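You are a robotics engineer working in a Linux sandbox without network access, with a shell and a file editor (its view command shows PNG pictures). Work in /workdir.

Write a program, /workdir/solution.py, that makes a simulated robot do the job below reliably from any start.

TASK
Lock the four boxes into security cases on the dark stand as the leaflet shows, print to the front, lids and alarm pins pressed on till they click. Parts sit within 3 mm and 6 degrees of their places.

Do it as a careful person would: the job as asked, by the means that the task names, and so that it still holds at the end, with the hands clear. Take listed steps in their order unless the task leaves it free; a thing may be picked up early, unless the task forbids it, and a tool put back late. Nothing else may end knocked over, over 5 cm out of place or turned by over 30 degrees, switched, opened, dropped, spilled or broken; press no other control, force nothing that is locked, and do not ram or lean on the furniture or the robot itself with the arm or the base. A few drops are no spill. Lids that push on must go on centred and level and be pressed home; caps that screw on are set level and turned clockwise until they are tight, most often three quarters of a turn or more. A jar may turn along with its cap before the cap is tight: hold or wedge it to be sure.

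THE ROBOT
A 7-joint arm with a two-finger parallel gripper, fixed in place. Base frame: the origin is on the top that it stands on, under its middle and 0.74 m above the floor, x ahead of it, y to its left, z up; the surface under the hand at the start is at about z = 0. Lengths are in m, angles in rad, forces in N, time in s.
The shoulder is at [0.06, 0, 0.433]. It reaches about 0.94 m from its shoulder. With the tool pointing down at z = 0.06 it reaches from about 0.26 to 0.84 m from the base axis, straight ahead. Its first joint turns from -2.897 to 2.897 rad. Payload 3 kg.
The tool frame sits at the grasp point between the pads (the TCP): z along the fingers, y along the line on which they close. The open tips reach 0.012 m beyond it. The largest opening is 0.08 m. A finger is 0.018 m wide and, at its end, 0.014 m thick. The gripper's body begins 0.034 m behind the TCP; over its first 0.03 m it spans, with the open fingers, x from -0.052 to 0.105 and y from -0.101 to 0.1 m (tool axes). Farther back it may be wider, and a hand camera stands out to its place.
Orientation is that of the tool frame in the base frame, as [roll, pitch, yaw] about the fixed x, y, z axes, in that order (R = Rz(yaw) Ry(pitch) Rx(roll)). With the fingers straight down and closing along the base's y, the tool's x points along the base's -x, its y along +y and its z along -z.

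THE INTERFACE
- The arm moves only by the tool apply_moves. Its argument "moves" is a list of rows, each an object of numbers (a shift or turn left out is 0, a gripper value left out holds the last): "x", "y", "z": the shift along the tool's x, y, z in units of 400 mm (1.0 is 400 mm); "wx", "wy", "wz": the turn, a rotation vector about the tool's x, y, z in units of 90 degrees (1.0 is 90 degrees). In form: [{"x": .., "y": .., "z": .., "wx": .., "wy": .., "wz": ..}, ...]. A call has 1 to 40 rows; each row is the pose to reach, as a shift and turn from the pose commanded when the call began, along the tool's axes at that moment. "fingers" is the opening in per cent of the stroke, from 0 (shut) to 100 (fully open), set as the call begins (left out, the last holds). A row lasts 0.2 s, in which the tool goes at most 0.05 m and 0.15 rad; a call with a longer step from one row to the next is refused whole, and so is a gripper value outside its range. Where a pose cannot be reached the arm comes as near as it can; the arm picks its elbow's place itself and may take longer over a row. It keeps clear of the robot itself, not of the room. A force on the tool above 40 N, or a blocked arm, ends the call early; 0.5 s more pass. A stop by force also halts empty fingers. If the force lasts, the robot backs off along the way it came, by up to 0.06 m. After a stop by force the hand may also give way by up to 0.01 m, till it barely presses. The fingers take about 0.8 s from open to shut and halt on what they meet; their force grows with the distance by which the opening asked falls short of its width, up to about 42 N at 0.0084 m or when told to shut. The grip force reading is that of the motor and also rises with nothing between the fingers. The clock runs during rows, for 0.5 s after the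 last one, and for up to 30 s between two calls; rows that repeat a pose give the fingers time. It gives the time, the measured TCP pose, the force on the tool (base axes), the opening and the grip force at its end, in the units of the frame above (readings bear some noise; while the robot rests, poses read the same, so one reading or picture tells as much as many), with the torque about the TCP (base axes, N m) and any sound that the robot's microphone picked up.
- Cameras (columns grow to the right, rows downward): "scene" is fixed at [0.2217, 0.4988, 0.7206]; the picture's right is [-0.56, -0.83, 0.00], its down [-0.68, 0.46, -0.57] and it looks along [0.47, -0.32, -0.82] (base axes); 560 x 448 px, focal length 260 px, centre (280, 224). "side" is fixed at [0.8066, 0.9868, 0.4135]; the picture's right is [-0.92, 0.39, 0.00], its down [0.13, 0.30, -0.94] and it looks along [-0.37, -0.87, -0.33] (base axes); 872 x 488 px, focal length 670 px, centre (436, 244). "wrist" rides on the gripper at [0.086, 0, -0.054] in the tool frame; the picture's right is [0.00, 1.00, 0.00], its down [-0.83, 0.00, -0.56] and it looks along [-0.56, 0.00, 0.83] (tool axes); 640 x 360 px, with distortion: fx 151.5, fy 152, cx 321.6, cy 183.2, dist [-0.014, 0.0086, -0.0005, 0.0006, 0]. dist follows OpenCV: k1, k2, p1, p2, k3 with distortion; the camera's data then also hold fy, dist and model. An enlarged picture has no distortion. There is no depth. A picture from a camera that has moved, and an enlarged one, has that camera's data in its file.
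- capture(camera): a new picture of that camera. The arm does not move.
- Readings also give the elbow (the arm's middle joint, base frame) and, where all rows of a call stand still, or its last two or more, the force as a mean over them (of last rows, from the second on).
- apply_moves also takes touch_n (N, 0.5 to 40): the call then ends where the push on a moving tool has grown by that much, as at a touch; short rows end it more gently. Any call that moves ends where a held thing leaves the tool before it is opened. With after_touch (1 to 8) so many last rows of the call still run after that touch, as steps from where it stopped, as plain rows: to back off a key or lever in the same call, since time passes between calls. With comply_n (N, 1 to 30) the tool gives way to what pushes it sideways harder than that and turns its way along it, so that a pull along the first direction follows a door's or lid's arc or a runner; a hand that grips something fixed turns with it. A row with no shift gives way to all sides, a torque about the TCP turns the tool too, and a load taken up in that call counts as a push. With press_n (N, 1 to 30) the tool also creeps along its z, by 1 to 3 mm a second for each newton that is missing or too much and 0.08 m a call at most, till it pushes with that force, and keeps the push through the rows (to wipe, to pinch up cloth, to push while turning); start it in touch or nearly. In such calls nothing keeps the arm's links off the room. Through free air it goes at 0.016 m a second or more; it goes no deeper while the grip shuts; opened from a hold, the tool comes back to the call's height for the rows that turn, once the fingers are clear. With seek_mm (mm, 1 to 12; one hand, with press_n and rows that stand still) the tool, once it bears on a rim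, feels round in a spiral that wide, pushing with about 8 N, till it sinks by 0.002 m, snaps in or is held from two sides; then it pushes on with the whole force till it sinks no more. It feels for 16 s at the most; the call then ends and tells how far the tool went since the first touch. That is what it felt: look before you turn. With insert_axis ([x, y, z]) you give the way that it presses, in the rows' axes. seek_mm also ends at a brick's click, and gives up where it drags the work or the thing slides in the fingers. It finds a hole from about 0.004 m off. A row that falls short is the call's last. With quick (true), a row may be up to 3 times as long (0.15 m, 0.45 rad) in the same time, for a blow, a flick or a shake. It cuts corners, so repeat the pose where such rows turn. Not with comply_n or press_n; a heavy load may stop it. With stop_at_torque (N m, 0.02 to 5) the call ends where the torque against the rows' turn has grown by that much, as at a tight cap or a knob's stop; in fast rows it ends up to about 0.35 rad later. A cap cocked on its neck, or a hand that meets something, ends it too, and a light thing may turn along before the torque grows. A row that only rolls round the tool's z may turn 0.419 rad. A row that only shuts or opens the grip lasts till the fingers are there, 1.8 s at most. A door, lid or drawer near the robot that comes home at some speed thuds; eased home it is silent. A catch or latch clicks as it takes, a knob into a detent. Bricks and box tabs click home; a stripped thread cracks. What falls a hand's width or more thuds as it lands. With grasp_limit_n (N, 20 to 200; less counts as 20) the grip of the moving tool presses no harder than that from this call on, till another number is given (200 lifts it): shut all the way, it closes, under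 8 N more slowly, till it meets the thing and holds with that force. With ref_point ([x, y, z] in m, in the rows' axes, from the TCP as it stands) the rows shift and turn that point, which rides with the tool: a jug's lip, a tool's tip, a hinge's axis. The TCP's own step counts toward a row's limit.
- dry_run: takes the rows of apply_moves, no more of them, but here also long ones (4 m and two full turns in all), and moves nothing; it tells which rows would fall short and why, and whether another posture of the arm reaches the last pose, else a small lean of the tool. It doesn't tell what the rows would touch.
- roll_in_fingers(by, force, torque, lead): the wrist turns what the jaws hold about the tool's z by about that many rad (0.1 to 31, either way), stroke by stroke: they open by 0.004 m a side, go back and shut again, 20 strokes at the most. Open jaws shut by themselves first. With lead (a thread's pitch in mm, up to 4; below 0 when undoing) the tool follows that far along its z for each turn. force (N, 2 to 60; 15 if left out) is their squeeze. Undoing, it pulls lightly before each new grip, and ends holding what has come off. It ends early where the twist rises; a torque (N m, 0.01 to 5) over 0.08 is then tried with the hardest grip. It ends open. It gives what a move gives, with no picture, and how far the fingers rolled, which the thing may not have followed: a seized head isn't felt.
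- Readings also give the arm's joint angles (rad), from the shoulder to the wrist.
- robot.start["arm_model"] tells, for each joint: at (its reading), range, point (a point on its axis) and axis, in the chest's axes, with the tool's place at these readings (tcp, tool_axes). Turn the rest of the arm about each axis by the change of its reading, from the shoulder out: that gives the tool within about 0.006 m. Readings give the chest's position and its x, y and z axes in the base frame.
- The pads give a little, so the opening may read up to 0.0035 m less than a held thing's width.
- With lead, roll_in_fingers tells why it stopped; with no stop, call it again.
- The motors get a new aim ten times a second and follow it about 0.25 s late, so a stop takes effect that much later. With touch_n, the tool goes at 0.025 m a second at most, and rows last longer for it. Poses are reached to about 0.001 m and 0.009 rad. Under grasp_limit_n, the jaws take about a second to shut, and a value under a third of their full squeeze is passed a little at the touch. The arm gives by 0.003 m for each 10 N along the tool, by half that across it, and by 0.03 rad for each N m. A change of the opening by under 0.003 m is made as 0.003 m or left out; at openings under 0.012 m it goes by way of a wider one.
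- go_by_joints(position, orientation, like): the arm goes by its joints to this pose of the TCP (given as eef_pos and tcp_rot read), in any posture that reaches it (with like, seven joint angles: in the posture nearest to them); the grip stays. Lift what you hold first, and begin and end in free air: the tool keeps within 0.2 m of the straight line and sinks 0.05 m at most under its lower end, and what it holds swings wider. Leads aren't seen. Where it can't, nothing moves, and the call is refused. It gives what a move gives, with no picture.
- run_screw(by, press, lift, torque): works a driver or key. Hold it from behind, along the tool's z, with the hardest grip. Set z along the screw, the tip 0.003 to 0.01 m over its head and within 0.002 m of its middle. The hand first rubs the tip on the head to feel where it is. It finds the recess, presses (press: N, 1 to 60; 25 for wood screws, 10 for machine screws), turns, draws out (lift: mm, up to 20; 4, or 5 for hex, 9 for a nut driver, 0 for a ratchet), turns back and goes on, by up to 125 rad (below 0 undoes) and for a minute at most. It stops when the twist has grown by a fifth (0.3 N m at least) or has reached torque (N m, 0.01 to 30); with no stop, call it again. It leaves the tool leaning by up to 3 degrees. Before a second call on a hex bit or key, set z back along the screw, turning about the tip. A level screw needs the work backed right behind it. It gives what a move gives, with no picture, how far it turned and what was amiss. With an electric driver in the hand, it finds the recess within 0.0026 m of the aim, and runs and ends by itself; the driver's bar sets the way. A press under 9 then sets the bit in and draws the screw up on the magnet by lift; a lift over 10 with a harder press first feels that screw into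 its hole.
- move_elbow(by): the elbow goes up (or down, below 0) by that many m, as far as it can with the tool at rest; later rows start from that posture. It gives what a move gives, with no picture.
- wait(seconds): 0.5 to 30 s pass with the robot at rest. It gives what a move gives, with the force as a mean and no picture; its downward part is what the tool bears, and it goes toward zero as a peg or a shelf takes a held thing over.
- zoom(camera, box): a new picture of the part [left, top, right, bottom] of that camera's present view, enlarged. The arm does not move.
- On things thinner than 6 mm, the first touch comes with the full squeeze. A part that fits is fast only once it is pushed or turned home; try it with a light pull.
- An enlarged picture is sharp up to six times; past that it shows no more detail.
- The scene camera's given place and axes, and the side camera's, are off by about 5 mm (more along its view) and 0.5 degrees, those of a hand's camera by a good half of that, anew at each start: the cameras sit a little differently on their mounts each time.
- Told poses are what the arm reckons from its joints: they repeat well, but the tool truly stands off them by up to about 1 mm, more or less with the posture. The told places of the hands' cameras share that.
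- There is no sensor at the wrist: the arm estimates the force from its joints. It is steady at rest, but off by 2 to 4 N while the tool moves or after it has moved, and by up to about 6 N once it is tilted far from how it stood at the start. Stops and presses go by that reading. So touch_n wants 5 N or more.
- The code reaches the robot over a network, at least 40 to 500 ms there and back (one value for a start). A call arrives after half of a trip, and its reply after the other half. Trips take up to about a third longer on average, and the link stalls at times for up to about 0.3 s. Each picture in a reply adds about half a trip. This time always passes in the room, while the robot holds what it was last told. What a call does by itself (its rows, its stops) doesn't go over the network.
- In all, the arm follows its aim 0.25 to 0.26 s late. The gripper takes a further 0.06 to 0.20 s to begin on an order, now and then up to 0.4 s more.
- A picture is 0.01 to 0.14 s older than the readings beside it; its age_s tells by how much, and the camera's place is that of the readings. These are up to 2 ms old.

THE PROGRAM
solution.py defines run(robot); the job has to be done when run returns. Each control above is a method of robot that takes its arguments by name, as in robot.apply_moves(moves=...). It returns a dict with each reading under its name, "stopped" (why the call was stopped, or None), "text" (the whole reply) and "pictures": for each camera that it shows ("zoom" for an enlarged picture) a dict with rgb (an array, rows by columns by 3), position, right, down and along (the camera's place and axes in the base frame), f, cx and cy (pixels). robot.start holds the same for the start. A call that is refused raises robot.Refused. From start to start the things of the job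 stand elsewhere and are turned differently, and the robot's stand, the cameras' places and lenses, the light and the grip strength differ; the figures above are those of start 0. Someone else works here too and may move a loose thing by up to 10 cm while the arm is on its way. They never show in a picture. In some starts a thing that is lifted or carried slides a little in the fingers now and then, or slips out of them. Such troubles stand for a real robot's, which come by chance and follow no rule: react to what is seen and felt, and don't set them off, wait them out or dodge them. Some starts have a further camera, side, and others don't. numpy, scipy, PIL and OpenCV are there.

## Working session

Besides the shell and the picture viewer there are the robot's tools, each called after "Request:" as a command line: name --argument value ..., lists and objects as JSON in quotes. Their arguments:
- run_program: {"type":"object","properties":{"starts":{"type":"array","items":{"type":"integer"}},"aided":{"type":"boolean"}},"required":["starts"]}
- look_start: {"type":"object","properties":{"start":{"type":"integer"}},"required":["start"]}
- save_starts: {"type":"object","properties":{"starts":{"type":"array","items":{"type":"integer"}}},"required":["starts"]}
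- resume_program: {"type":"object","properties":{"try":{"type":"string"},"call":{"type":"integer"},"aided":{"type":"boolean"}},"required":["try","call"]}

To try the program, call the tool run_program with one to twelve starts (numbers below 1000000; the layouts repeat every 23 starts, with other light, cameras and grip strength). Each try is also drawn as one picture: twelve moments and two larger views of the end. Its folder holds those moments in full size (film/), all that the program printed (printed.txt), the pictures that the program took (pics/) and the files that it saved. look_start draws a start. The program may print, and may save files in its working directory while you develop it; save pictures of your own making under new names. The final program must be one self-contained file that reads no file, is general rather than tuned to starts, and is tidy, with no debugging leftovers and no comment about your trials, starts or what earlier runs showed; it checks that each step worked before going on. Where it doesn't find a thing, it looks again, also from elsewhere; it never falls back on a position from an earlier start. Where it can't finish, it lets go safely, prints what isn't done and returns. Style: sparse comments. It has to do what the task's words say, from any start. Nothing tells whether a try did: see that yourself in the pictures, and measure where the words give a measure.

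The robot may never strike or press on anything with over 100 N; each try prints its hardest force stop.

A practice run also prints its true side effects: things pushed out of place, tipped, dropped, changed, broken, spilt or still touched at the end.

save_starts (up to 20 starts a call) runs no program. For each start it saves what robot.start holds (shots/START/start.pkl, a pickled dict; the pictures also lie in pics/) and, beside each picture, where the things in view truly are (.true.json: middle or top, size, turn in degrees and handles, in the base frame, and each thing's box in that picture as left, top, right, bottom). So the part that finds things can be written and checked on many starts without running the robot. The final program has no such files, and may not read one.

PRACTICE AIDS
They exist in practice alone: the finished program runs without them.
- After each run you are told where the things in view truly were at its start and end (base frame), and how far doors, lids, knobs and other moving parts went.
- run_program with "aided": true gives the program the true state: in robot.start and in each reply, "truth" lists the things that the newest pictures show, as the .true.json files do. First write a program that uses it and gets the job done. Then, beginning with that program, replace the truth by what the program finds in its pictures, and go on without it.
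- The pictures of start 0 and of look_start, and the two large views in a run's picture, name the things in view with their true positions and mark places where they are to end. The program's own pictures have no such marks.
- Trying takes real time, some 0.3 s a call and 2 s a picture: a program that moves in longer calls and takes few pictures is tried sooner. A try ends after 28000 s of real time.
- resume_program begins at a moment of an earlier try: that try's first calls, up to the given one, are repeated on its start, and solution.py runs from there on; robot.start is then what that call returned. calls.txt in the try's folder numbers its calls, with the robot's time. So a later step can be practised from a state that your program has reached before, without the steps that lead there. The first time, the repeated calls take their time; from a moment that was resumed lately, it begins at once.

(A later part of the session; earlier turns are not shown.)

Request:
run_program --starts '[312,313,314,315,316,317,318,319,320,321,322,400]'

```text
start 312: the program ran to its end; ended at 5191 s after 2549 calls; force stops 0; side effects: none; picture: runs/043_start312/film.png
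truly, at the start (base frame, m): security case stand middle [0.45, 0.15, 0.013], turned -134.0 degrees; tall security case middle [0.749, 0.339, 0.055], turned -135.0 degrees; face serum box middle [0.368, -0.092, 0.049], turned -135.0 degrees; tall security case middle [0.66, 0.25, 0.055], turned -135.0 degrees; face serum box middle [0.297, -0.163, 0.049], turned -135.0 degrees; wide security case middle [0.692, 0.395, 0.039], turned -135.0 degrees; whitening strips box middle [0.311, -0.035, 0.033], turned -135.0 degrees; wide security case middle [0.604, 0.307, 0.039], turned -135.0 degrees; whitening strips box middle [0.24, -0.106, 0.033], turned -135.0 degrees; short case lid middle [0.627, 0.024, 0.016], turned -131.0 degrees; alarm pin middle [0.177, -0.078, 0.03], turned -135.0 degrees; short case lid middle [0.545, -0.07, 0.016], turned -131.0 degrees; alarm pin middle [0.212, -0.042, 0.03], turned -135.0 degrees; long case lid middle [0.566, 0.077, 0.016], turned -131.0 degrees; alarm pin middle [0.247, -0.007, 0.03], turned -135.0 degrees; long case lid middle [0.484, -0.018, 0.016], turned -131.0 degrees
truly, at the end (base frame, m): security case stand middle [0.45, 0.15, 0.013], turned -134.0 degrees; tall security case middle [0.52, 0.165, 0.059], turned -134.0 degrees; face serum box middle [0.442, 0.083, 0.057], turned -135.0 degrees; tall security case middle [0.433, 0.075, 0.059], turned -134.0 degrees; face serum box middle [0.527, 0.173, 0.057], turned -134.0 degrees; wide security case middle [0.462, 0.221, 0.043], turned -134.0 degrees; whitening strips box middle [0.471, 0.229, 0.041], turned -134.0 degrees; wide security case middle [0.376, 0.13, 0.043], turned -134.0 degrees; whitening strips box middle [0.384, 0.139, 0.041], turned -134.0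 degrees; short case lid middle [0.433, 0.075, 0.114], turned -134.0 degrees; alarm pin middle [0.177, -0.078, 0.03], turned -135.0 degrees; short case lid middle [0.52, 0.165, 0.114], turned -133.0 degrees; alarm pin middle [0.212, -0.042, 0.03], turned -135.0 degrees; long case lid middle [0.462, 0.221, 0.082], turned -134.0 degrees; alarm pin middle [0.247, -0.007, 0.03], turned -135.0 degrees; long case lid middle [0.376, 0.13, 0.082], turned -134.0 degrees
to look from
no place to look from
no place to look from
no place to look from
no place to look from
no place to look from
no place to look from
no place to look from
no place to look from
no place to look from
no place to look from
no place to look from
no place to look from
no place to look from
no place to look from
no place to look from
no place to look from
no place to look from
no place to look from
no place to look from
no place to look from
no place to look from
no place to look from
no place to look from
no place to look from
no place to look from
no place to look from
no place to look from
no place to look from
no place to look from
no place to look from
no place to look from
no place to look from
no place to look from
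no place to look from
no place to look from
no place to look from
no place to look from
no place to look from
no place to look from
no place to look from
no place to look from
no place to look from
no place to look from
no place to look from
no place to look from
no place to look from
no place to look from
no place to look from
no place to look from
no place to look from
no place to look from
no place to look from
no place to look from
no place to look from
no place to look from
no place to look from
no place to look from
no place to look from
no place to look from
no place to look from
no place to look from
no place to look from
no place to look from
no place to look from
no place to look from
no place to look from
no place to look from
no place to look from
no place to look from
no place to look from
no place to look from
no place to look from
no place to look from
no place to look from
no place to look from
no place to look from
no place to look from
no place to look from
no place to look from
no place to look from
no place to look from
no place to look from
no place to look from
no place to look from
no place to look from
no place to look from
no place to look from
no place to look from
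no place to look from
no place to look from
no place to look from
no place to look from
no place to look from
no place to look from
no place to look from
no place to look from
no place to look from
no place to look from
no place to look from
no place to look from
no place to look from
no place to look from
no place to look from
no place to look from
no place to look from
no place to look from
no place to look from
no place to look from
no place to look from
no place to look from
no place to look from
no place to look from
Not in place: 4 x pin.

start 313: the program ran to its end; ended at 551 s after 285 calls; force stops 0; side effects: none; picture: runs/043_start313/film.png
truly, at the start (base frame, m): security case stand middle [0.195, 0.458, 0.013], turned -93.0 degrees; tall security case middle [0.29, 0.819, 0.055], turned -90.0 degrees; face serum box middle [0.325, 0.245, 0.049], turned -90.0 degrees; tall security case middle [0.29, 0.694, 0.055], turned -90.0 degrees; face serum box middle [0.325, 0.145, 0.049], turned -90.0 degrees; wide security case middle [0.21, 0.819, 0.039], turned -90.0 degrees; whitening strips box middle [0.245, 0.245, 0.033], turned -90.0 degrees; wide security case middle [0.21, 0.694, 0.039], turned -90.0 degrees; whitening strips box middle [0.245, 0.145, 0.033], turned -90.0 degrees; short case lid middle [0.429, 0.519, 0.016], turned -100.0 degrees; alarm pin middle [0.18, 0.12, 0.03], turned -90.0 degrees; short case lid middle [0.407, 0.396, 0.016], turned -100.0 degrees; alarm pin middle [0.18, 0.17, 0.03], turned -90.0 degrees; long case lid middle [0.35, 0.533, 0.016], turned -100.0 degrees; alarm pin middle [0.18, 0.22, 0.03], turned -90.0 degrees; long case lid middle [0.328, 0.41, 0.016], turned -100.0 degrees
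truly, at the end (base frame, m): security case stand middle [0.195, 0.458, 0.013], turned -93.0 degrees; tall security case middle [0.237, 0.516, 0.059], turned -93.0 degrees; face serum box middle [0.232, 0.402, 0.057], turned -93.0 degrees; tall security case middle [0.232, 0.391, 0.059], turned -93.0 degrees; face serum box middle [0.238, 0.527, 0.057], turned -93.0 degrees; wide security case middle [0.159, 0.52, 0.043], turned -93.0 degrees; whitening strips box middle [0.152, 0.407, 0.041], turned -93.0 degrees; wide security case middle [0.151, 0.395, 0.043], turned -93.0 degrees; whitening strips box middle [0.159, 0.53, 0.041], turned -93.0 degrees; short case lid middle [0.232, 0.391, 0.114], turned -92.0 degrees; alarm pin middle [0.23, 0.366, 0.117], turned -53.0 degrees; short case lid middle [0.237, 0.516, 0.114], turned -93.0 degrees; alarm pin middle [0.236, 0.491, 0.117], turned -52.0 degrees; long case lid middle [0.151, 0.395, 0.082], turned -94.0 degrees; alarm pin middle [0.157, 0.479, 0.084], turned 8.0 degrees; long case lid middle [0.159, 0.52, 0.082], turned -93.0 degrees
All four boxes are locked in their cases.

start 314: the program ran to its end; ended at 763 s after 333 calls; force stops 0; side effects: none; picture: runs/043_start314/film.png
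truly, at the start (base frame, m): security case stand middle [0.359, -0.228, 0.013], turned -178.0 degrees; tall security case middle [0.716, -0.302, 0.055], turned -178.0 degrees; face serum box middle [0.145, -0.325, 0.049], turned -180.0 degrees; tall security case middle [0.591, -0.306, 0.055], turned -178.0 degrees; face serum box middle [0.045, -0.325, 0.049], turned -180.0 degrees; wide security case middle [0.713, -0.222, 0.039], turned -178.0 degrees; whitening strips box middle [0.145, -0.245, 0.033], turned -180.0 degrees; wide security case middle [0.588, -0.226, 0.039], turned -178.0 degrees; whitening strips box middle [0.045, -0.245, 0.033], turned -180.0 degrees; short case lid middle [0.441, -0.442, 0.016], turned 178.0 degrees; alarm pin middle [0.02, -0.18, 0.03], turned 180.0 degrees; short case lid middle [0.316, -0.438, 0.016], turned 178.0 degrees; alarm pin middle [0.07, -0.18, 0.03], turned -180.0 degrees; long case lid middle [0.443, -0.362, 0.016], turned 178.0 degrees; alarm pin middle [0.12, -0.18, 0.03], turned -180.0 degrees; long case lid middle [0.318, -0.358, 0.016], turned 178.0 degrees
truly, at the end (base frame, m): security case stand middle [0.359, -0.228, 0.013], turned -178.0 degrees; tall security case middle [0.295, -0.27, 0.059], turned -177.0 degrees; face serum box middle [0.306, -0.269, 0.057], turned -178.0 degrees; tall security case middle [0.42, -0.266, 0.059], turned -178.0 degrees; face serum box middle [0.432, -0.264, 0.057], turned -178.0 degrees; wide security case middle [0.416, -0.187, 0.043], turned -178.0 degrees; whitening strips box middle [0.303, -0.19, 0.041], turned -178.0 degrees; wide security case middle [0.293, -0.19, 0.043], turned -178.0 degrees; whitening strips box middle [0.426, -0.187, 0.041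], turned -178.0 degrees; short case lid middle [0.42, -0.266, 0.114], turned -177.0 degrees; alarm pin middle [0.395, -0.266, 0.117], turned -132.0 degrees; short case lid middle [0.295, -0.27, 0.114], turned -177.0 degrees; alarm pin middle [0.27, -0.271, 0.117], turned -159.0 degrees; long case lid middle [0.293, -0.19, 0.082], turned -177.0 degrees; alarm pin middle [0.252, -0.192, 0.085], turned -137.0 degrees; long case lid middle [0.416, -0.186, 0.082], turned -178.0 degrees
the part slipped out of the fingers
All four boxes are locked in their cases.

start 315: the program ran to its end; ended at 554 s after 277 calls; force stops 0; side effects: none; picture: runs/043_start315/film.png
truly, at the start (base frame, m): security case stand middle [0.458, 0.187, 0.013], turned -134.0 degrees; tall security case middle [0.784, 0.374, 0.055], turned -135.0 degrees; face serum box middle [0.403, -0.057, 0.049], turned -135.0 degrees; tall security case middle [0.696, 0.286, 0.055], turned -135.0 degrees; face serum box middle [0.332, -0.127, 0.049], turned -135.0 degrees; wide security case middle [0.728, 0.43, 0.039], turned -135.0 degrees; whitening strips box middle [0.346, 0.0, 0.033], turned -135.0 degrees; wide security case middle [0.639, 0.342, 0.039], turned -135.0 degrees; whitening strips box middle [0.276, -0.071, 0.033], turned -135.0 degrees; short case lid middle [0.697, 0.078, 0.016], turned -134.0 degrees; alarm pin middle [0.212, -0.042, 0.03], turned -135.0 degrees; short case lid middle [0.61, -0.011, 0.016], turned -134.0 degrees; alarm pin middle [0.247, -0.007, 0.03], turned -135.0 degrees; long case lid middle [0.64, 0.134, 0.016], turned -134.0 degrees; alarm pin middle [0.283, 0.028, 0.03], turned -135.0 degrees; long case lid middle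 [0.552, 0.045, 0.016], turned -134.0 degrees
truly, at the end (base frame, m): security case stand middle [0.458, 0.187, 0.013], turned -134.0 degrees; tall security case middle [0.529, 0.203, 0.059], turned -133.0 degrees; face serum box middle [0.449, 0.121, 0.057], turned -134.0 degrees; tall security case middle [0.442, 0.113, 0.059], turned -134.0 degrees; face serum box middle [0.537, 0.209, 0.057], turned -133.0 degrees; wide security case middle [0.47, 0.258, 0.043], turned -134.0 degrees; whitening strips box middle [0.394, 0.176, 0.041], turned -133.0 degrees; wide security case middle [0.385, 0.167, 0.043], turned -134.0 degrees; whitening strips box middle [0.479, 0.266, 0.041], turned -135.0 degrees; short case lid middle [0.529, 0.203, 0.114], turned -133.0 degrees; alarm pin middle [0.511, 0.184, 0.117], turned -115.0 degrees; short case lid middle [0.442, 0.113, 0.114], turned -134.0 degrees; alarm pin middle [0.424, 0.095, 0.117], turned -134.0 degrees; long case lid middle [0.385, 0.167, 0.082], turned -134.0 degrees; alarm pin middle [0.442, 0.229, 0.084], turned -55.0 degrees; long case lid middle [0.47, 0.258, 0.082], turned -135.0 degrees
All four boxes are locked in their cases.

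start 316: the program ran to its end; ended at 572 s after 294 calls; force stops 0; side effects: none; picture: runs/043_start316/film.png
truly, at the start (base frame, m): security case stand middle [0.207, 0.476, 0.013], turned -88.0 degrees; tall security case middle [0.288, 0.819, 0.055], turned -86.0 degrees; face serum box middle [0.325, 0.245, 0.049], turned -90.0 degrees; tall security case middle [0.297, 0.694, 0.055], turned -86.0 degrees; face serum box middle [0.325, 0.145, 0.049], turned -90.0 degrees; wide security case middle [0.208, 0.813, 0.039], turned -86.0 degrees; whitening strips box middle [0.245, 0.245, 0.033], turned -90.0 degrees; wide security case middle [0.217, 0.688, 0.039], turned -86.0 degrees; whitening strips box middle [0.245, 0.145, 0.033], turned -90.0 degrees; short case lid middle [0.414, 0.512, 0.016], turned -87.0 degrees; alarm pin middle [0.18, 0.12, 0.03], turned -90.0 degrees; short case lid middle [0.42, 0.387, 0.016], turned -87.0 degrees; alarm pin middle [0.18, 0.17, 0.03], turned -90.0 degrees; long case lid middle [0.334, 0.508, 0.016], turned -87.0 degrees; alarm pin middle [0.18, 0.22, 0.03], turned -90.0 degrees; long case lid middle [0.341, 0.383, 0.016], turned -87.0 degrees
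truly, at the end (base frame, m): security case stand middle [0.207, 0.476, 0.013], turned -88.0 degrees; tall security case middle [0.246, 0.537, 0.059], turned -88.0 degrees; face serum box middle [0.25, 0.423, 0.057], turned -88.0 degrees; tall security case middle [0.251, 0.412, 0.059], turned -88.0 degrees; face serum box middle [0.247, 0.549, 0.057], turned -88.0 degrees; wide security case middle [0.166, 0.533, 0.043], turned -88.0 degrees; whitening strips box middle [0.169, 0.42, 0.041], turned -89.0 degrees; wide security case middle [0.169, 0.408, 0.043], turned -88.0 degrees; whitening strips box middle [0.166, 0.544, 0.041], turned -88.0 degrees; short case lid middle [0.251, 0.412, 0.114], turned -88.0 degrees; alarm pin middle [0.251, 0.387, 0.117], turned -48.0 degrees; short case lid middle [0.246, 0.537, 0.114], turned -88.0 degrees; alarm pin middle [0.247, 0.512, 0.117], turned -28.0 degrees; long case lid middle [0.169, 0.408, 0.082], turned -89.0 degrees; alarm pin middle [0.168, 0.492, 0.084], turned 12.0 degrees; long case lid middle [0.166, 0.533, 0.082], turned -88.0 degrees
All four boxes are locked in their cases.

start 317: the program ran to its end; ended at 721 s after 302 calls; force stops 0; side effects: none; picture: runs/043_start317/film.png
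truly, at the start (base frame, m): security case stand middle [0.458, 0.143, 0.013], turned -136.0 degrees; tall security case middle [0.749, 0.339, 0.055], turned -135.0 degrees; face serum box middle [0.368, -0.092, 0.049], turned -135.0 degrees; tall security case middle [0.66, 0.25, 0.055], turned -135.0 degrees; face serum box middle [0.297, -0.163, 0.049], turned -135.0 degrees; wide security case middle [0.692, 0.395, 0.039], turned -135.0 degrees; whitening strips box middle [0.311, -0.035, 0.033], turned -135.0 degrees; wide security case middle [0.604, 0.307, 0.039], turned -135.0 degrees; whitening strips box middle [0.24, -0.106, 0.033], turned -135.0 degrees; short case lid middle [0.652, 0.057, 0.016], turned -135.0 degrees; alarm pin middle [0.177, -0.078, 0.03], turned -135.0 degrees; short case lid middle [0.564, -0.031, 0.016], turned -135.0 degrees; alarm pin middle [0.212, -0.042, 0.03], turned -135.0 degrees; long case lid middle [0.596, 0.114, 0.016], turned -135.0 degrees; alarm pin middle [0.247, -0.007, 0.03], turned -135.0 degrees; long case lid middle [0.507, 0.025, 0.016], turned -135.0 degrees
truly, at the end (base frame, m): security case stand middle [0.458, 0.143, 0.013], turned -136.0 degrees; tall security case middle [0.529, 0.156, 0.059], turned -136.0 degrees; face serum box middle [0.447, 0.076, 0.057], turned -136.0 degrees; tall security case middle [0.439, 0.068, 0.059], turned -136.0 degrees; face serum box middle [0.536, 0.165, 0.057], turned -136.0 degrees; wide security case middle [0.473, 0.213, 0.043], turned -137.0 degrees; whitening strips box middle [0.481, 0.222, 0.041], turned -137.0 degrees; wide security case middle [0.383, 0.126, 0.043], turned -136.0 degrees; whitening strips box middle [0.391, 0.134, 0.041], turned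 -136.0 degrees; short case lid middle [0.439, 0.068, 0.114], turned -136.0 degrees; alarm pin middle [0.511, 0.139, 0.117], turned -119.0 degrees; short case lid middle [0.529, 0.156, 0.114], turned -136.0 degrees; alarm pin middle [0.443, 0.185, 0.085], turned 64.0 degrees; long case lid middle [0.473, 0.213, 0.082], turned -137.0 degrees; alarm pin middle [0.421, 0.051, 0.116], turned -136.0 degrees; long case lid middle [0.383, 0.126, 0.082], turned -136.0 degrees
All four boxes are locked in their cases.

start 318: the program ran to its end; ended at 558 s after 285 calls; force stops 0; side effects: none; picture: runs/043_start318/film.png
truly, at the start (base frame, m): security case stand middle [0.463, 0.194, 0.013], turned -138.0 degrees; tall security case middle [0.783, 0.36, 0.055], turned -139.0 degrees; face serum box middle [0.403, -0.057, 0.049], turned -135.0 degrees; tall security case middle [0.689, 0.277, 0.055], turned -139.0 degrees; face serum box middle [0.332, -0.127, 0.049], turned -135.0 degrees; wide security case middle [0.73, 0.42, 0.039], turned -139.0 degrees; whitening strips box middle [0.346, 0.0, 0.033], turned -135.0 degrees; wide security case middle [0.636, 0.337, 0.039], turned -139.0 degrees; whitening strips box middle [0.276, -0.071, 0.033], turned -135.0 degrees; short case lid middle [0.685, 0.07, 0.016], turned -133.0 degrees; alarm pin middle [0.212, -0.042, 0.03], turned -135.0 degrees; short case lid middle [0.599, -0.021, 0.016], turned -133.0 degrees; alarm pin middle [0.247, -0.007, 0.03], turned -135.0 degrees; long case lid middle [0.627, 0.124, 0.016], turned -133.0 degrees; alarm pin middle [0.283, 0.028, 0.03], turned -135.0 degrees; long case lid middle [0.541, 0.034, 0.016], turned -133.0 degrees
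truly, at the end (base frame, m): security case stand middle [0.463, 0.194, 0.013], turned -138.0 degrees; tall security case middle [0.534, 0.204, 0.059], turned -138.0 degrees; face serum box middle [0.45, 0.127, 0.057], turned -139.0 degrees; tall security case middle [0.441, 0.119, 0.059], turned -138.0 degrees; face serum box middle [0.541, 0.212, 0.057], turned -138.0 degrees; wide security case middle [0.48, 0.263, 0.043], turned -138.0 degrees; whitening strips box middle [0.396, 0.187, 0.041], turned -138.0 degrees; wide security case middle [0.387, 0.179, 0.043], turned -138.0 degrees; whitening strips box middle [0.489, 0.271, 0.041], turned -138.0 degrees; short case lid middle [0.441, 0.119, 0.114], turned -138.0 degrees; alarm pin middle [0.515, 0.187, 0.117], turned -119.0 degrees; short case lid middle [0.534, 0.204, 0.114], turned -138.0 degrees; alarm pin middle [0.422, 0.103, 0.117], turned -118.0 degrees; long case lid middle [0.48, 0.263, 0.082], turned -138.0 degrees; alarm pin middle [0.356, 0.152, 0.084], turned -59.0 degrees; long case lid middle [0.387, 0.179, 0.082], turned -138.0 degrees
All four boxes are locked in their cases.

start 319: the program ran to its end; ended at 737 s after 341 calls; force stops 0; side effects: none; picture: runs/043_start319/film.png
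truly, at the start (base frame, m): security case stand middle [0.365, -0.186, 0.013], turned -174.0 degrees; tall security case middle [0.719, -0.29, 0.055], turned 180.0 degrees; face serum box middle [0.154, -0.331, 0.049], turned -178.0 degrees; tall security case middle [0.594, -0.29, 0.055], turned 180.0 degrees; face serum box middle [0.054, -0.335, 0.049], turned -178.0 degrees; wide security case middle [0.719, -0.21, 0.039], turned 180.0 degrees; whitening strips box middle [0.152, -0.251, 0.033], turned -178.0 degrees; wide security case middle [0.594, -0.21, 0.039], turned 180.0 degrees; whitening strips box middle [0.052, -0.255, 0.033], turned -178.0 degrees; short case lid middle [0.432, -0.426, 0.016], turned 176.0 degrees; alarm pin middle [0.024, -0.191, 0.03], turned -178.0 degrees; short case lid middle [0.308, -0.416, 0.016], turned 176.0 degrees; alarm pin middle [0.074, -0.189, 0.03], turned -178.0 degrees; long case lid middle [0.439, -0.346, 0.016], turned 176.0 degrees; alarm pin middle [0.124, -0.187, 0.03], turned -178.0 degrees; long case lid middle [0.314, -0.336, 0.016], turned 176.0 degrees
truly, at the end (base frame, m): security case stand middle [0.365, -0.186, 0.013], turned -174.0 degrees; tall security case middle [0.428, -0.22, 0.059], turned -174.0 degrees; face serum box middle [0.441, -0.219, 0.057], turned -174.0 degrees; tall security case middle [0.304, -0.234, 0.059], turned -174.0 degrees; face serum box middle [0.315, -0.233, 0.057], turned -174.0 degrees; wide security case middle [0.419, -0.14, 0.043], turned -175.0 degrees; whitening strips box middle [0.306, -0.152, 0.041], turned -174.0 degrees; wide security case middle [0.295, -0.154, 0.043], turned -174.0 degrees; whitening strips box middle [0.432, -0.139, 0.041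], turned -175.0 degrees; short case lid middle [0.304, -0.234, 0.114], turned -174.0 degrees; alarm pin middle [0.254, -0.158, 0.085], turned -54.0 degrees; short case lid middle [0.428, -0.22, 0.114], turned -174.0 degrees; alarm pin middle [0.403, -0.222, 0.117], turned -134.0 degrees; long case lid middle [0.295, -0.153, 0.082], turned -174.0 degrees; alarm pin middle [0.279, -0.236, 0.116], turned -153.0 degrees; long case lid middle [0.419, -0.14, 0.082], turned -175.0 degrees
the part slipped out of the fingers
All four boxes are locked in their cases.

start 320: the program ran to its end; ended at 670 s after 284 calls; force stops 0; side effects: none; picture: runs/043_start320/film.png
truly, at the start (base frame, m): security case stand middle [0.222, 0.475, 0.013], turned -88.0 degrees; tall security case middle [0.29, 0.819, 0.055], turned -90.0 degrees; face serum box middle [0.319, 0.253, 0.049], turned -86.0 degrees; tall security case middle [0.29, 0.694, 0.055], turned -90.0 degrees; face serum box middle [0.326, 0.153, 0.049], turned -86.0 degrees; wide security case middle [0.21, 0.819, 0.039], turned -90.0 degrees; whitening strips box middle [0.239, 0.247, 0.033], turned -86.0 degrees; wide security case middle [0.21, 0.694, 0.039], turned -90.0 degrees; whitening strips box middle [0.246, 0.147, 0.033], turned -86.0 degrees; short case lid middle [0.435, 0.547, 0.016], turned -93.0 degrees; alarm pin middle [0.183, 0.117, 0.03], turned -86.0 degrees; short case lid middle [0.429, 0.422, 0.016], turned -93.0 degrees; alarm pin middle [0.18, 0.167, 0.03], turned -86.0 degrees; long case lid middle [0.355, 0.551, 0.016], turned -93.0 degrees; alarm pin middle [0.176, 0.217, 0.03], turned -86.0 degrees; long case lid middle [0.349, 0.426, 0.016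], turned -93.0 degrees
truly, at the end (base frame, m): security case stand middle [0.222, 0.475, 0.013], turned -88.0 degrees; tall security case middle [0.26, 0.536, 0.059], turned -88.0 degrees; face serum box middle [0.263, 0.424, 0.057], turned -88.0 degrees; tall security case middle [0.263, 0.411, 0.059], turned -88.0 degrees; face serum box middle [0.259, 0.547, 0.057], turned -87.0 degrees; wide security case middle [0.18, 0.533, 0.043], turned -88.0 degrees; whitening strips box middle [0.184, 0.42, 0.041], turned -89.0 degrees; wide security case middle [0.183, 0.408, 0.043], turned -89.0 degrees; whitening strips box middle [0.18, 0.543, 0.041], turned -88.0 degrees; short case lid middle [0.26, 0.536, 0.114], turned -89.0 degrees; alarm pin middle [0.264, 0.386, 0.117], turned -48.0 degrees; short case lid middle [0.263, 0.411, 0.114], turned -88.0 degrees; alarm pin middle [0.261, 0.511, 0.117], turned -29.0 degrees; long case lid middle [0.183, 0.408, 0.082], turned -89.0 degrees; alarm pin middle [0.182, 0.492, 0.084], turned 32.0 degrees; long case lid middle [0.18, 0.533, 0.082], turned -88.0 degrees
All four boxes are locked in their cases.

start 321: the program ran to its end; ended at 677 s after 312 calls; force stops 0; side effects: none; picture: runs/043_start321/film.png
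truly, at the start (base frame, m): security case stand middle [0.37, -0.218, 0.013], turned 175.0 degrees; tall security case middle [0.719, -0.29, 0.055], turned 180.0 degrees; face serum box middle [0.151, -0.324, 0.049], turned -176.0 degrees; tall security case middle [0.594, -0.29, 0.055], turned 180.0 degrees; face serum box middle [0.051, -0.33, 0.049], turned -176.0 degrees; wide security case middle [0.719, -0.21, 0.039], turned 180.0 degrees; whitening strips box middle [0.146, -0.244, 0.033], turned -176.0 degrees; wide security case middle [0.594, -0.21, 0.039], turned 180.0 degrees; whitening strips box middle [0.046, -0.25, 0.033], turned -176.0 degrees; short case lid middle [0.429, -0.445, 0.016], turned -180.0 degrees; alarm pin middle [0.017, -0.187, 0.03], turned -176.0 degrees; short case lid middle [0.304, -0.445, 0.016], turned -180.0 degrees; alarm pin middle [0.067, -0.184, 0.03], turned -176.0 degrees; long case lid middle [0.429, -0.365, 0.016], turned -180.0 degrees; alarm pin middle [0.117, -0.181, 0.03], turned -176.0 degrees; long case lid middle [0.304, -0.365, 0.016], turned -180.0 degrees
truly, at the end (base frame, m): security case stand middle [0.37, -0.218, 0.013], turned 175.0 degrees; tall security case middle [0.426, -0.263, 0.059], turned 176.0 degrees; face serum box middle [0.311, -0.253, 0.057], turned 175.0 degrees; tall security case middle [0.301, -0.252, 0.059], turned 175.0 degrees; face serum box middle [0.437, -0.263, 0.057], turned 175.0 degrees; wide security case middle [0.432, -0.182, 0.043], turned 175.0 degrees; whitening strips box middle [0.319, -0.175, 0.041], turned 175.0 degrees; wide security case middle [0.308, -0.173, 0.043], turned 175.0 degrees; whitening strips box middle [0.444, -0.184, 0.041], turned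 175.0 degrees; short case lid middle [0.301, -0.252, 0.114], turned 175.0 degrees; alarm pin middle [0.268, -0.169, 0.085], turned -64.0 degrees; short case lid middle [0.426, -0.263, 0.114], turned 176.0 degrees; alarm pin middle [0.276, -0.25, 0.117], turned -144.0 degrees; long case lid middle [0.308, -0.173, 0.082], turned 175.0 degrees; alarm pin middle [0.392, -0.179, 0.084], turned -83.0 degrees; long case lid middle [0.432, -0.182, 0.082], turned 175.0 degrees
All four boxes are locked in their cases.

start 322: the program ran to its end; ended at 629 s after 290 calls; force stops 0; side effects: none; picture: runs/043_start322/film.png
truly, at the start (base frame, m): security case stand middle [0.472, 0.194, 0.013], turned -148.0 degrees; tall security case middle [0.784, 0.374, 0.055], turned -135.0 degrees; face serum box middle [0.403, -0.057, 0.049], turned -135.0 degrees; tall security case middle [0.696, 0.286, 0.055], turned -135.0 degrees; face serum box middle [0.332, -0.127, 0.049], turned -135.0 degrees; wide security case middle [0.728, 0.43, 0.039], turned -135.0 degrees; whitening strips box middle [0.346, 0.0, 0.033], turned -135.0 degrees; wide security case middle [0.639, 0.342, 0.039], turned -135.0 degrees; whitening strips box middle [0.276, -0.071, 0.033], turned -135.0 degrees; short case lid middle [0.692, 0.077, 0.016], turned -138.0 degrees; alarm pin middle [0.212, -0.042, 0.03], turned -135.0 degrees; short case lid middle [0.6, -0.007, 0.016], turned -138.0 degrees; alarm pin middle [0.247, -0.007, 0.03], turned -135.0 degrees; long case lid middle [0.638, 0.136, 0.016], turned -138.0 degrees; alarm pin middle [0.283, 0.028, 0.03], turned -135.0 degrees; long case lid middle [0.546, 0.052, 0.016], turned -138.0 degrees
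truly, at the end (base frame, m): security case stand middle [0.472, 0.194, 0.013], turned -148.0 degrees; tall security case middle [0.543, 0.191, 0.059], turned -148.0 degrees; face serum box middle [0.446, 0.132, 0.057], turned -147.0 degrees; tall security case middle [0.437, 0.125, 0.059], turned -148.0 degrees; face serum box middle [0.553, 0.196, 0.057], turned -148.0 degrees; wide security case middle [0.5, 0.26, 0.043], turned -148.0 degrees; whitening strips box middle [0.404, 0.2, 0.041], turned -148.0 degrees; wide security case middle [0.395, 0.194, 0.043], turned -148.0 degrees; whitening strips box middle [0.511, 0.265, 0.041], turned -148.0 degrees; short case lid middle [0.437, 0.125, 0.114], turned -148.0 degrees; alarm pin middle [0.466, 0.238, 0.085], turned 52.0 degrees; short case lid middle [0.543, 0.191, 0.114], turned -148.0 degrees; alarm pin middle [0.522, 0.178, 0.117], turned -148.0 degrees; long case lid middle [0.395, 0.194, 0.082], turned -148.0 degrees; alarm pin middle [0.416, 0.112, 0.116], turned -128.0 degrees; long case lid middle [0.5, 0.26, 0.082], turned -148.0 degrees
All four boxes are locked in their cases.

start 400: the program ran to its end; ended at 999 s after 466 calls; force stops 0; side effects: none; picture: runs/043_start400/film.png
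truly, at the start (base frame, m): security case stand middle [0.275, -0.022, 0.013], turned -143.0 degrees; tall security case middle [0.583, 0.155, 0.055], turned -136.0 degrees; face serum box middle [0.191, -0.269, 0.049], turned -135.0 degrees; tall security case middle [0.494, 0.068, 0.055], turned -136.0 degrees; face serum box middle [0.12, -0.339, 0.049], turned -135.0 degrees; wide security case middle [0.528, 0.213, 0.039], turned -136.0 degrees; whitening strips box middle [0.134, -0.212, 0.033], turned -135.0 degrees; wide security case middle [0.438, 0.125, 0.039], turned -136.0 degrees; whitening strips box middle [0.064, -0.283, 0.033], turned -135.0 degrees; short case lid middle [0.488, -0.12, 0.016], turned -136.0 degrees; alarm pin middle [0.0, -0.255, 0.03], turned -135.0 degrees; short case lid middle [0.398, -0.207, 0.016], turned -136.0 degrees; alarm pin middle [0.035, -0.219, 0.03], turned -135.0 degrees; long case lid middle [0.433, -0.062, 0.016], turned -136.0 degrees; alarm pin middle [0.071, -0.184, 0.03], turned -135.0 degrees; long case lid middle [0.343, -0.149, 0.016], turned -136.0 degrees
truly, at the end (base frame, m): security case stand middle [0.298, -0.023, 0.013], turned -140.0 degrees; tall security case middle [0.273, -0.095, 0.059], turned -140.0 degrees; face serum box middle [0.281, -0.089, 0.057], turned -140.0 degrees; tall security case middle [0.368, -0.016, 0.059], turned -140.0 degrees; face serum box middle [0.378, -0.009, 0.057], turned -140.0 degrees; wide security case middle [0.222, -0.034, 0.043], turned -140.0 degrees; whitening strips box middle [0.325, 0.054, 0.041], turned -140.0 degrees; wide security case middle [0.317, 0.047, 0.043], turned -140.0 degrees; whitening strips box middle [0.23, -0.028, 0.041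], turned -140.0 degrees; short case lid middle [0.273, -0.095, 0.114], turned -140.0 degrees; alarm pin middle [0.19, -0.06, 0.085], turned -95.0 degrees; short case lid middle [0.368, -0.016, 0.114], turned -140.0 degrees; alarm pin middle [0.286, 0.021, 0.085], turned -20.0 degrees; long case lid middle [0.317, 0.047, 0.082], turned -140.0 degrees; alarm pin middle [0.349, -0.032, 0.116], turned -61.0 degrees; long case lid middle [0.222, -0.034, 0.082], turned -140.0 degrees
the wide case does not go in
the arm fell short of its aim
the arm fell short of its aim
All four boxes are locked in their cases.
```

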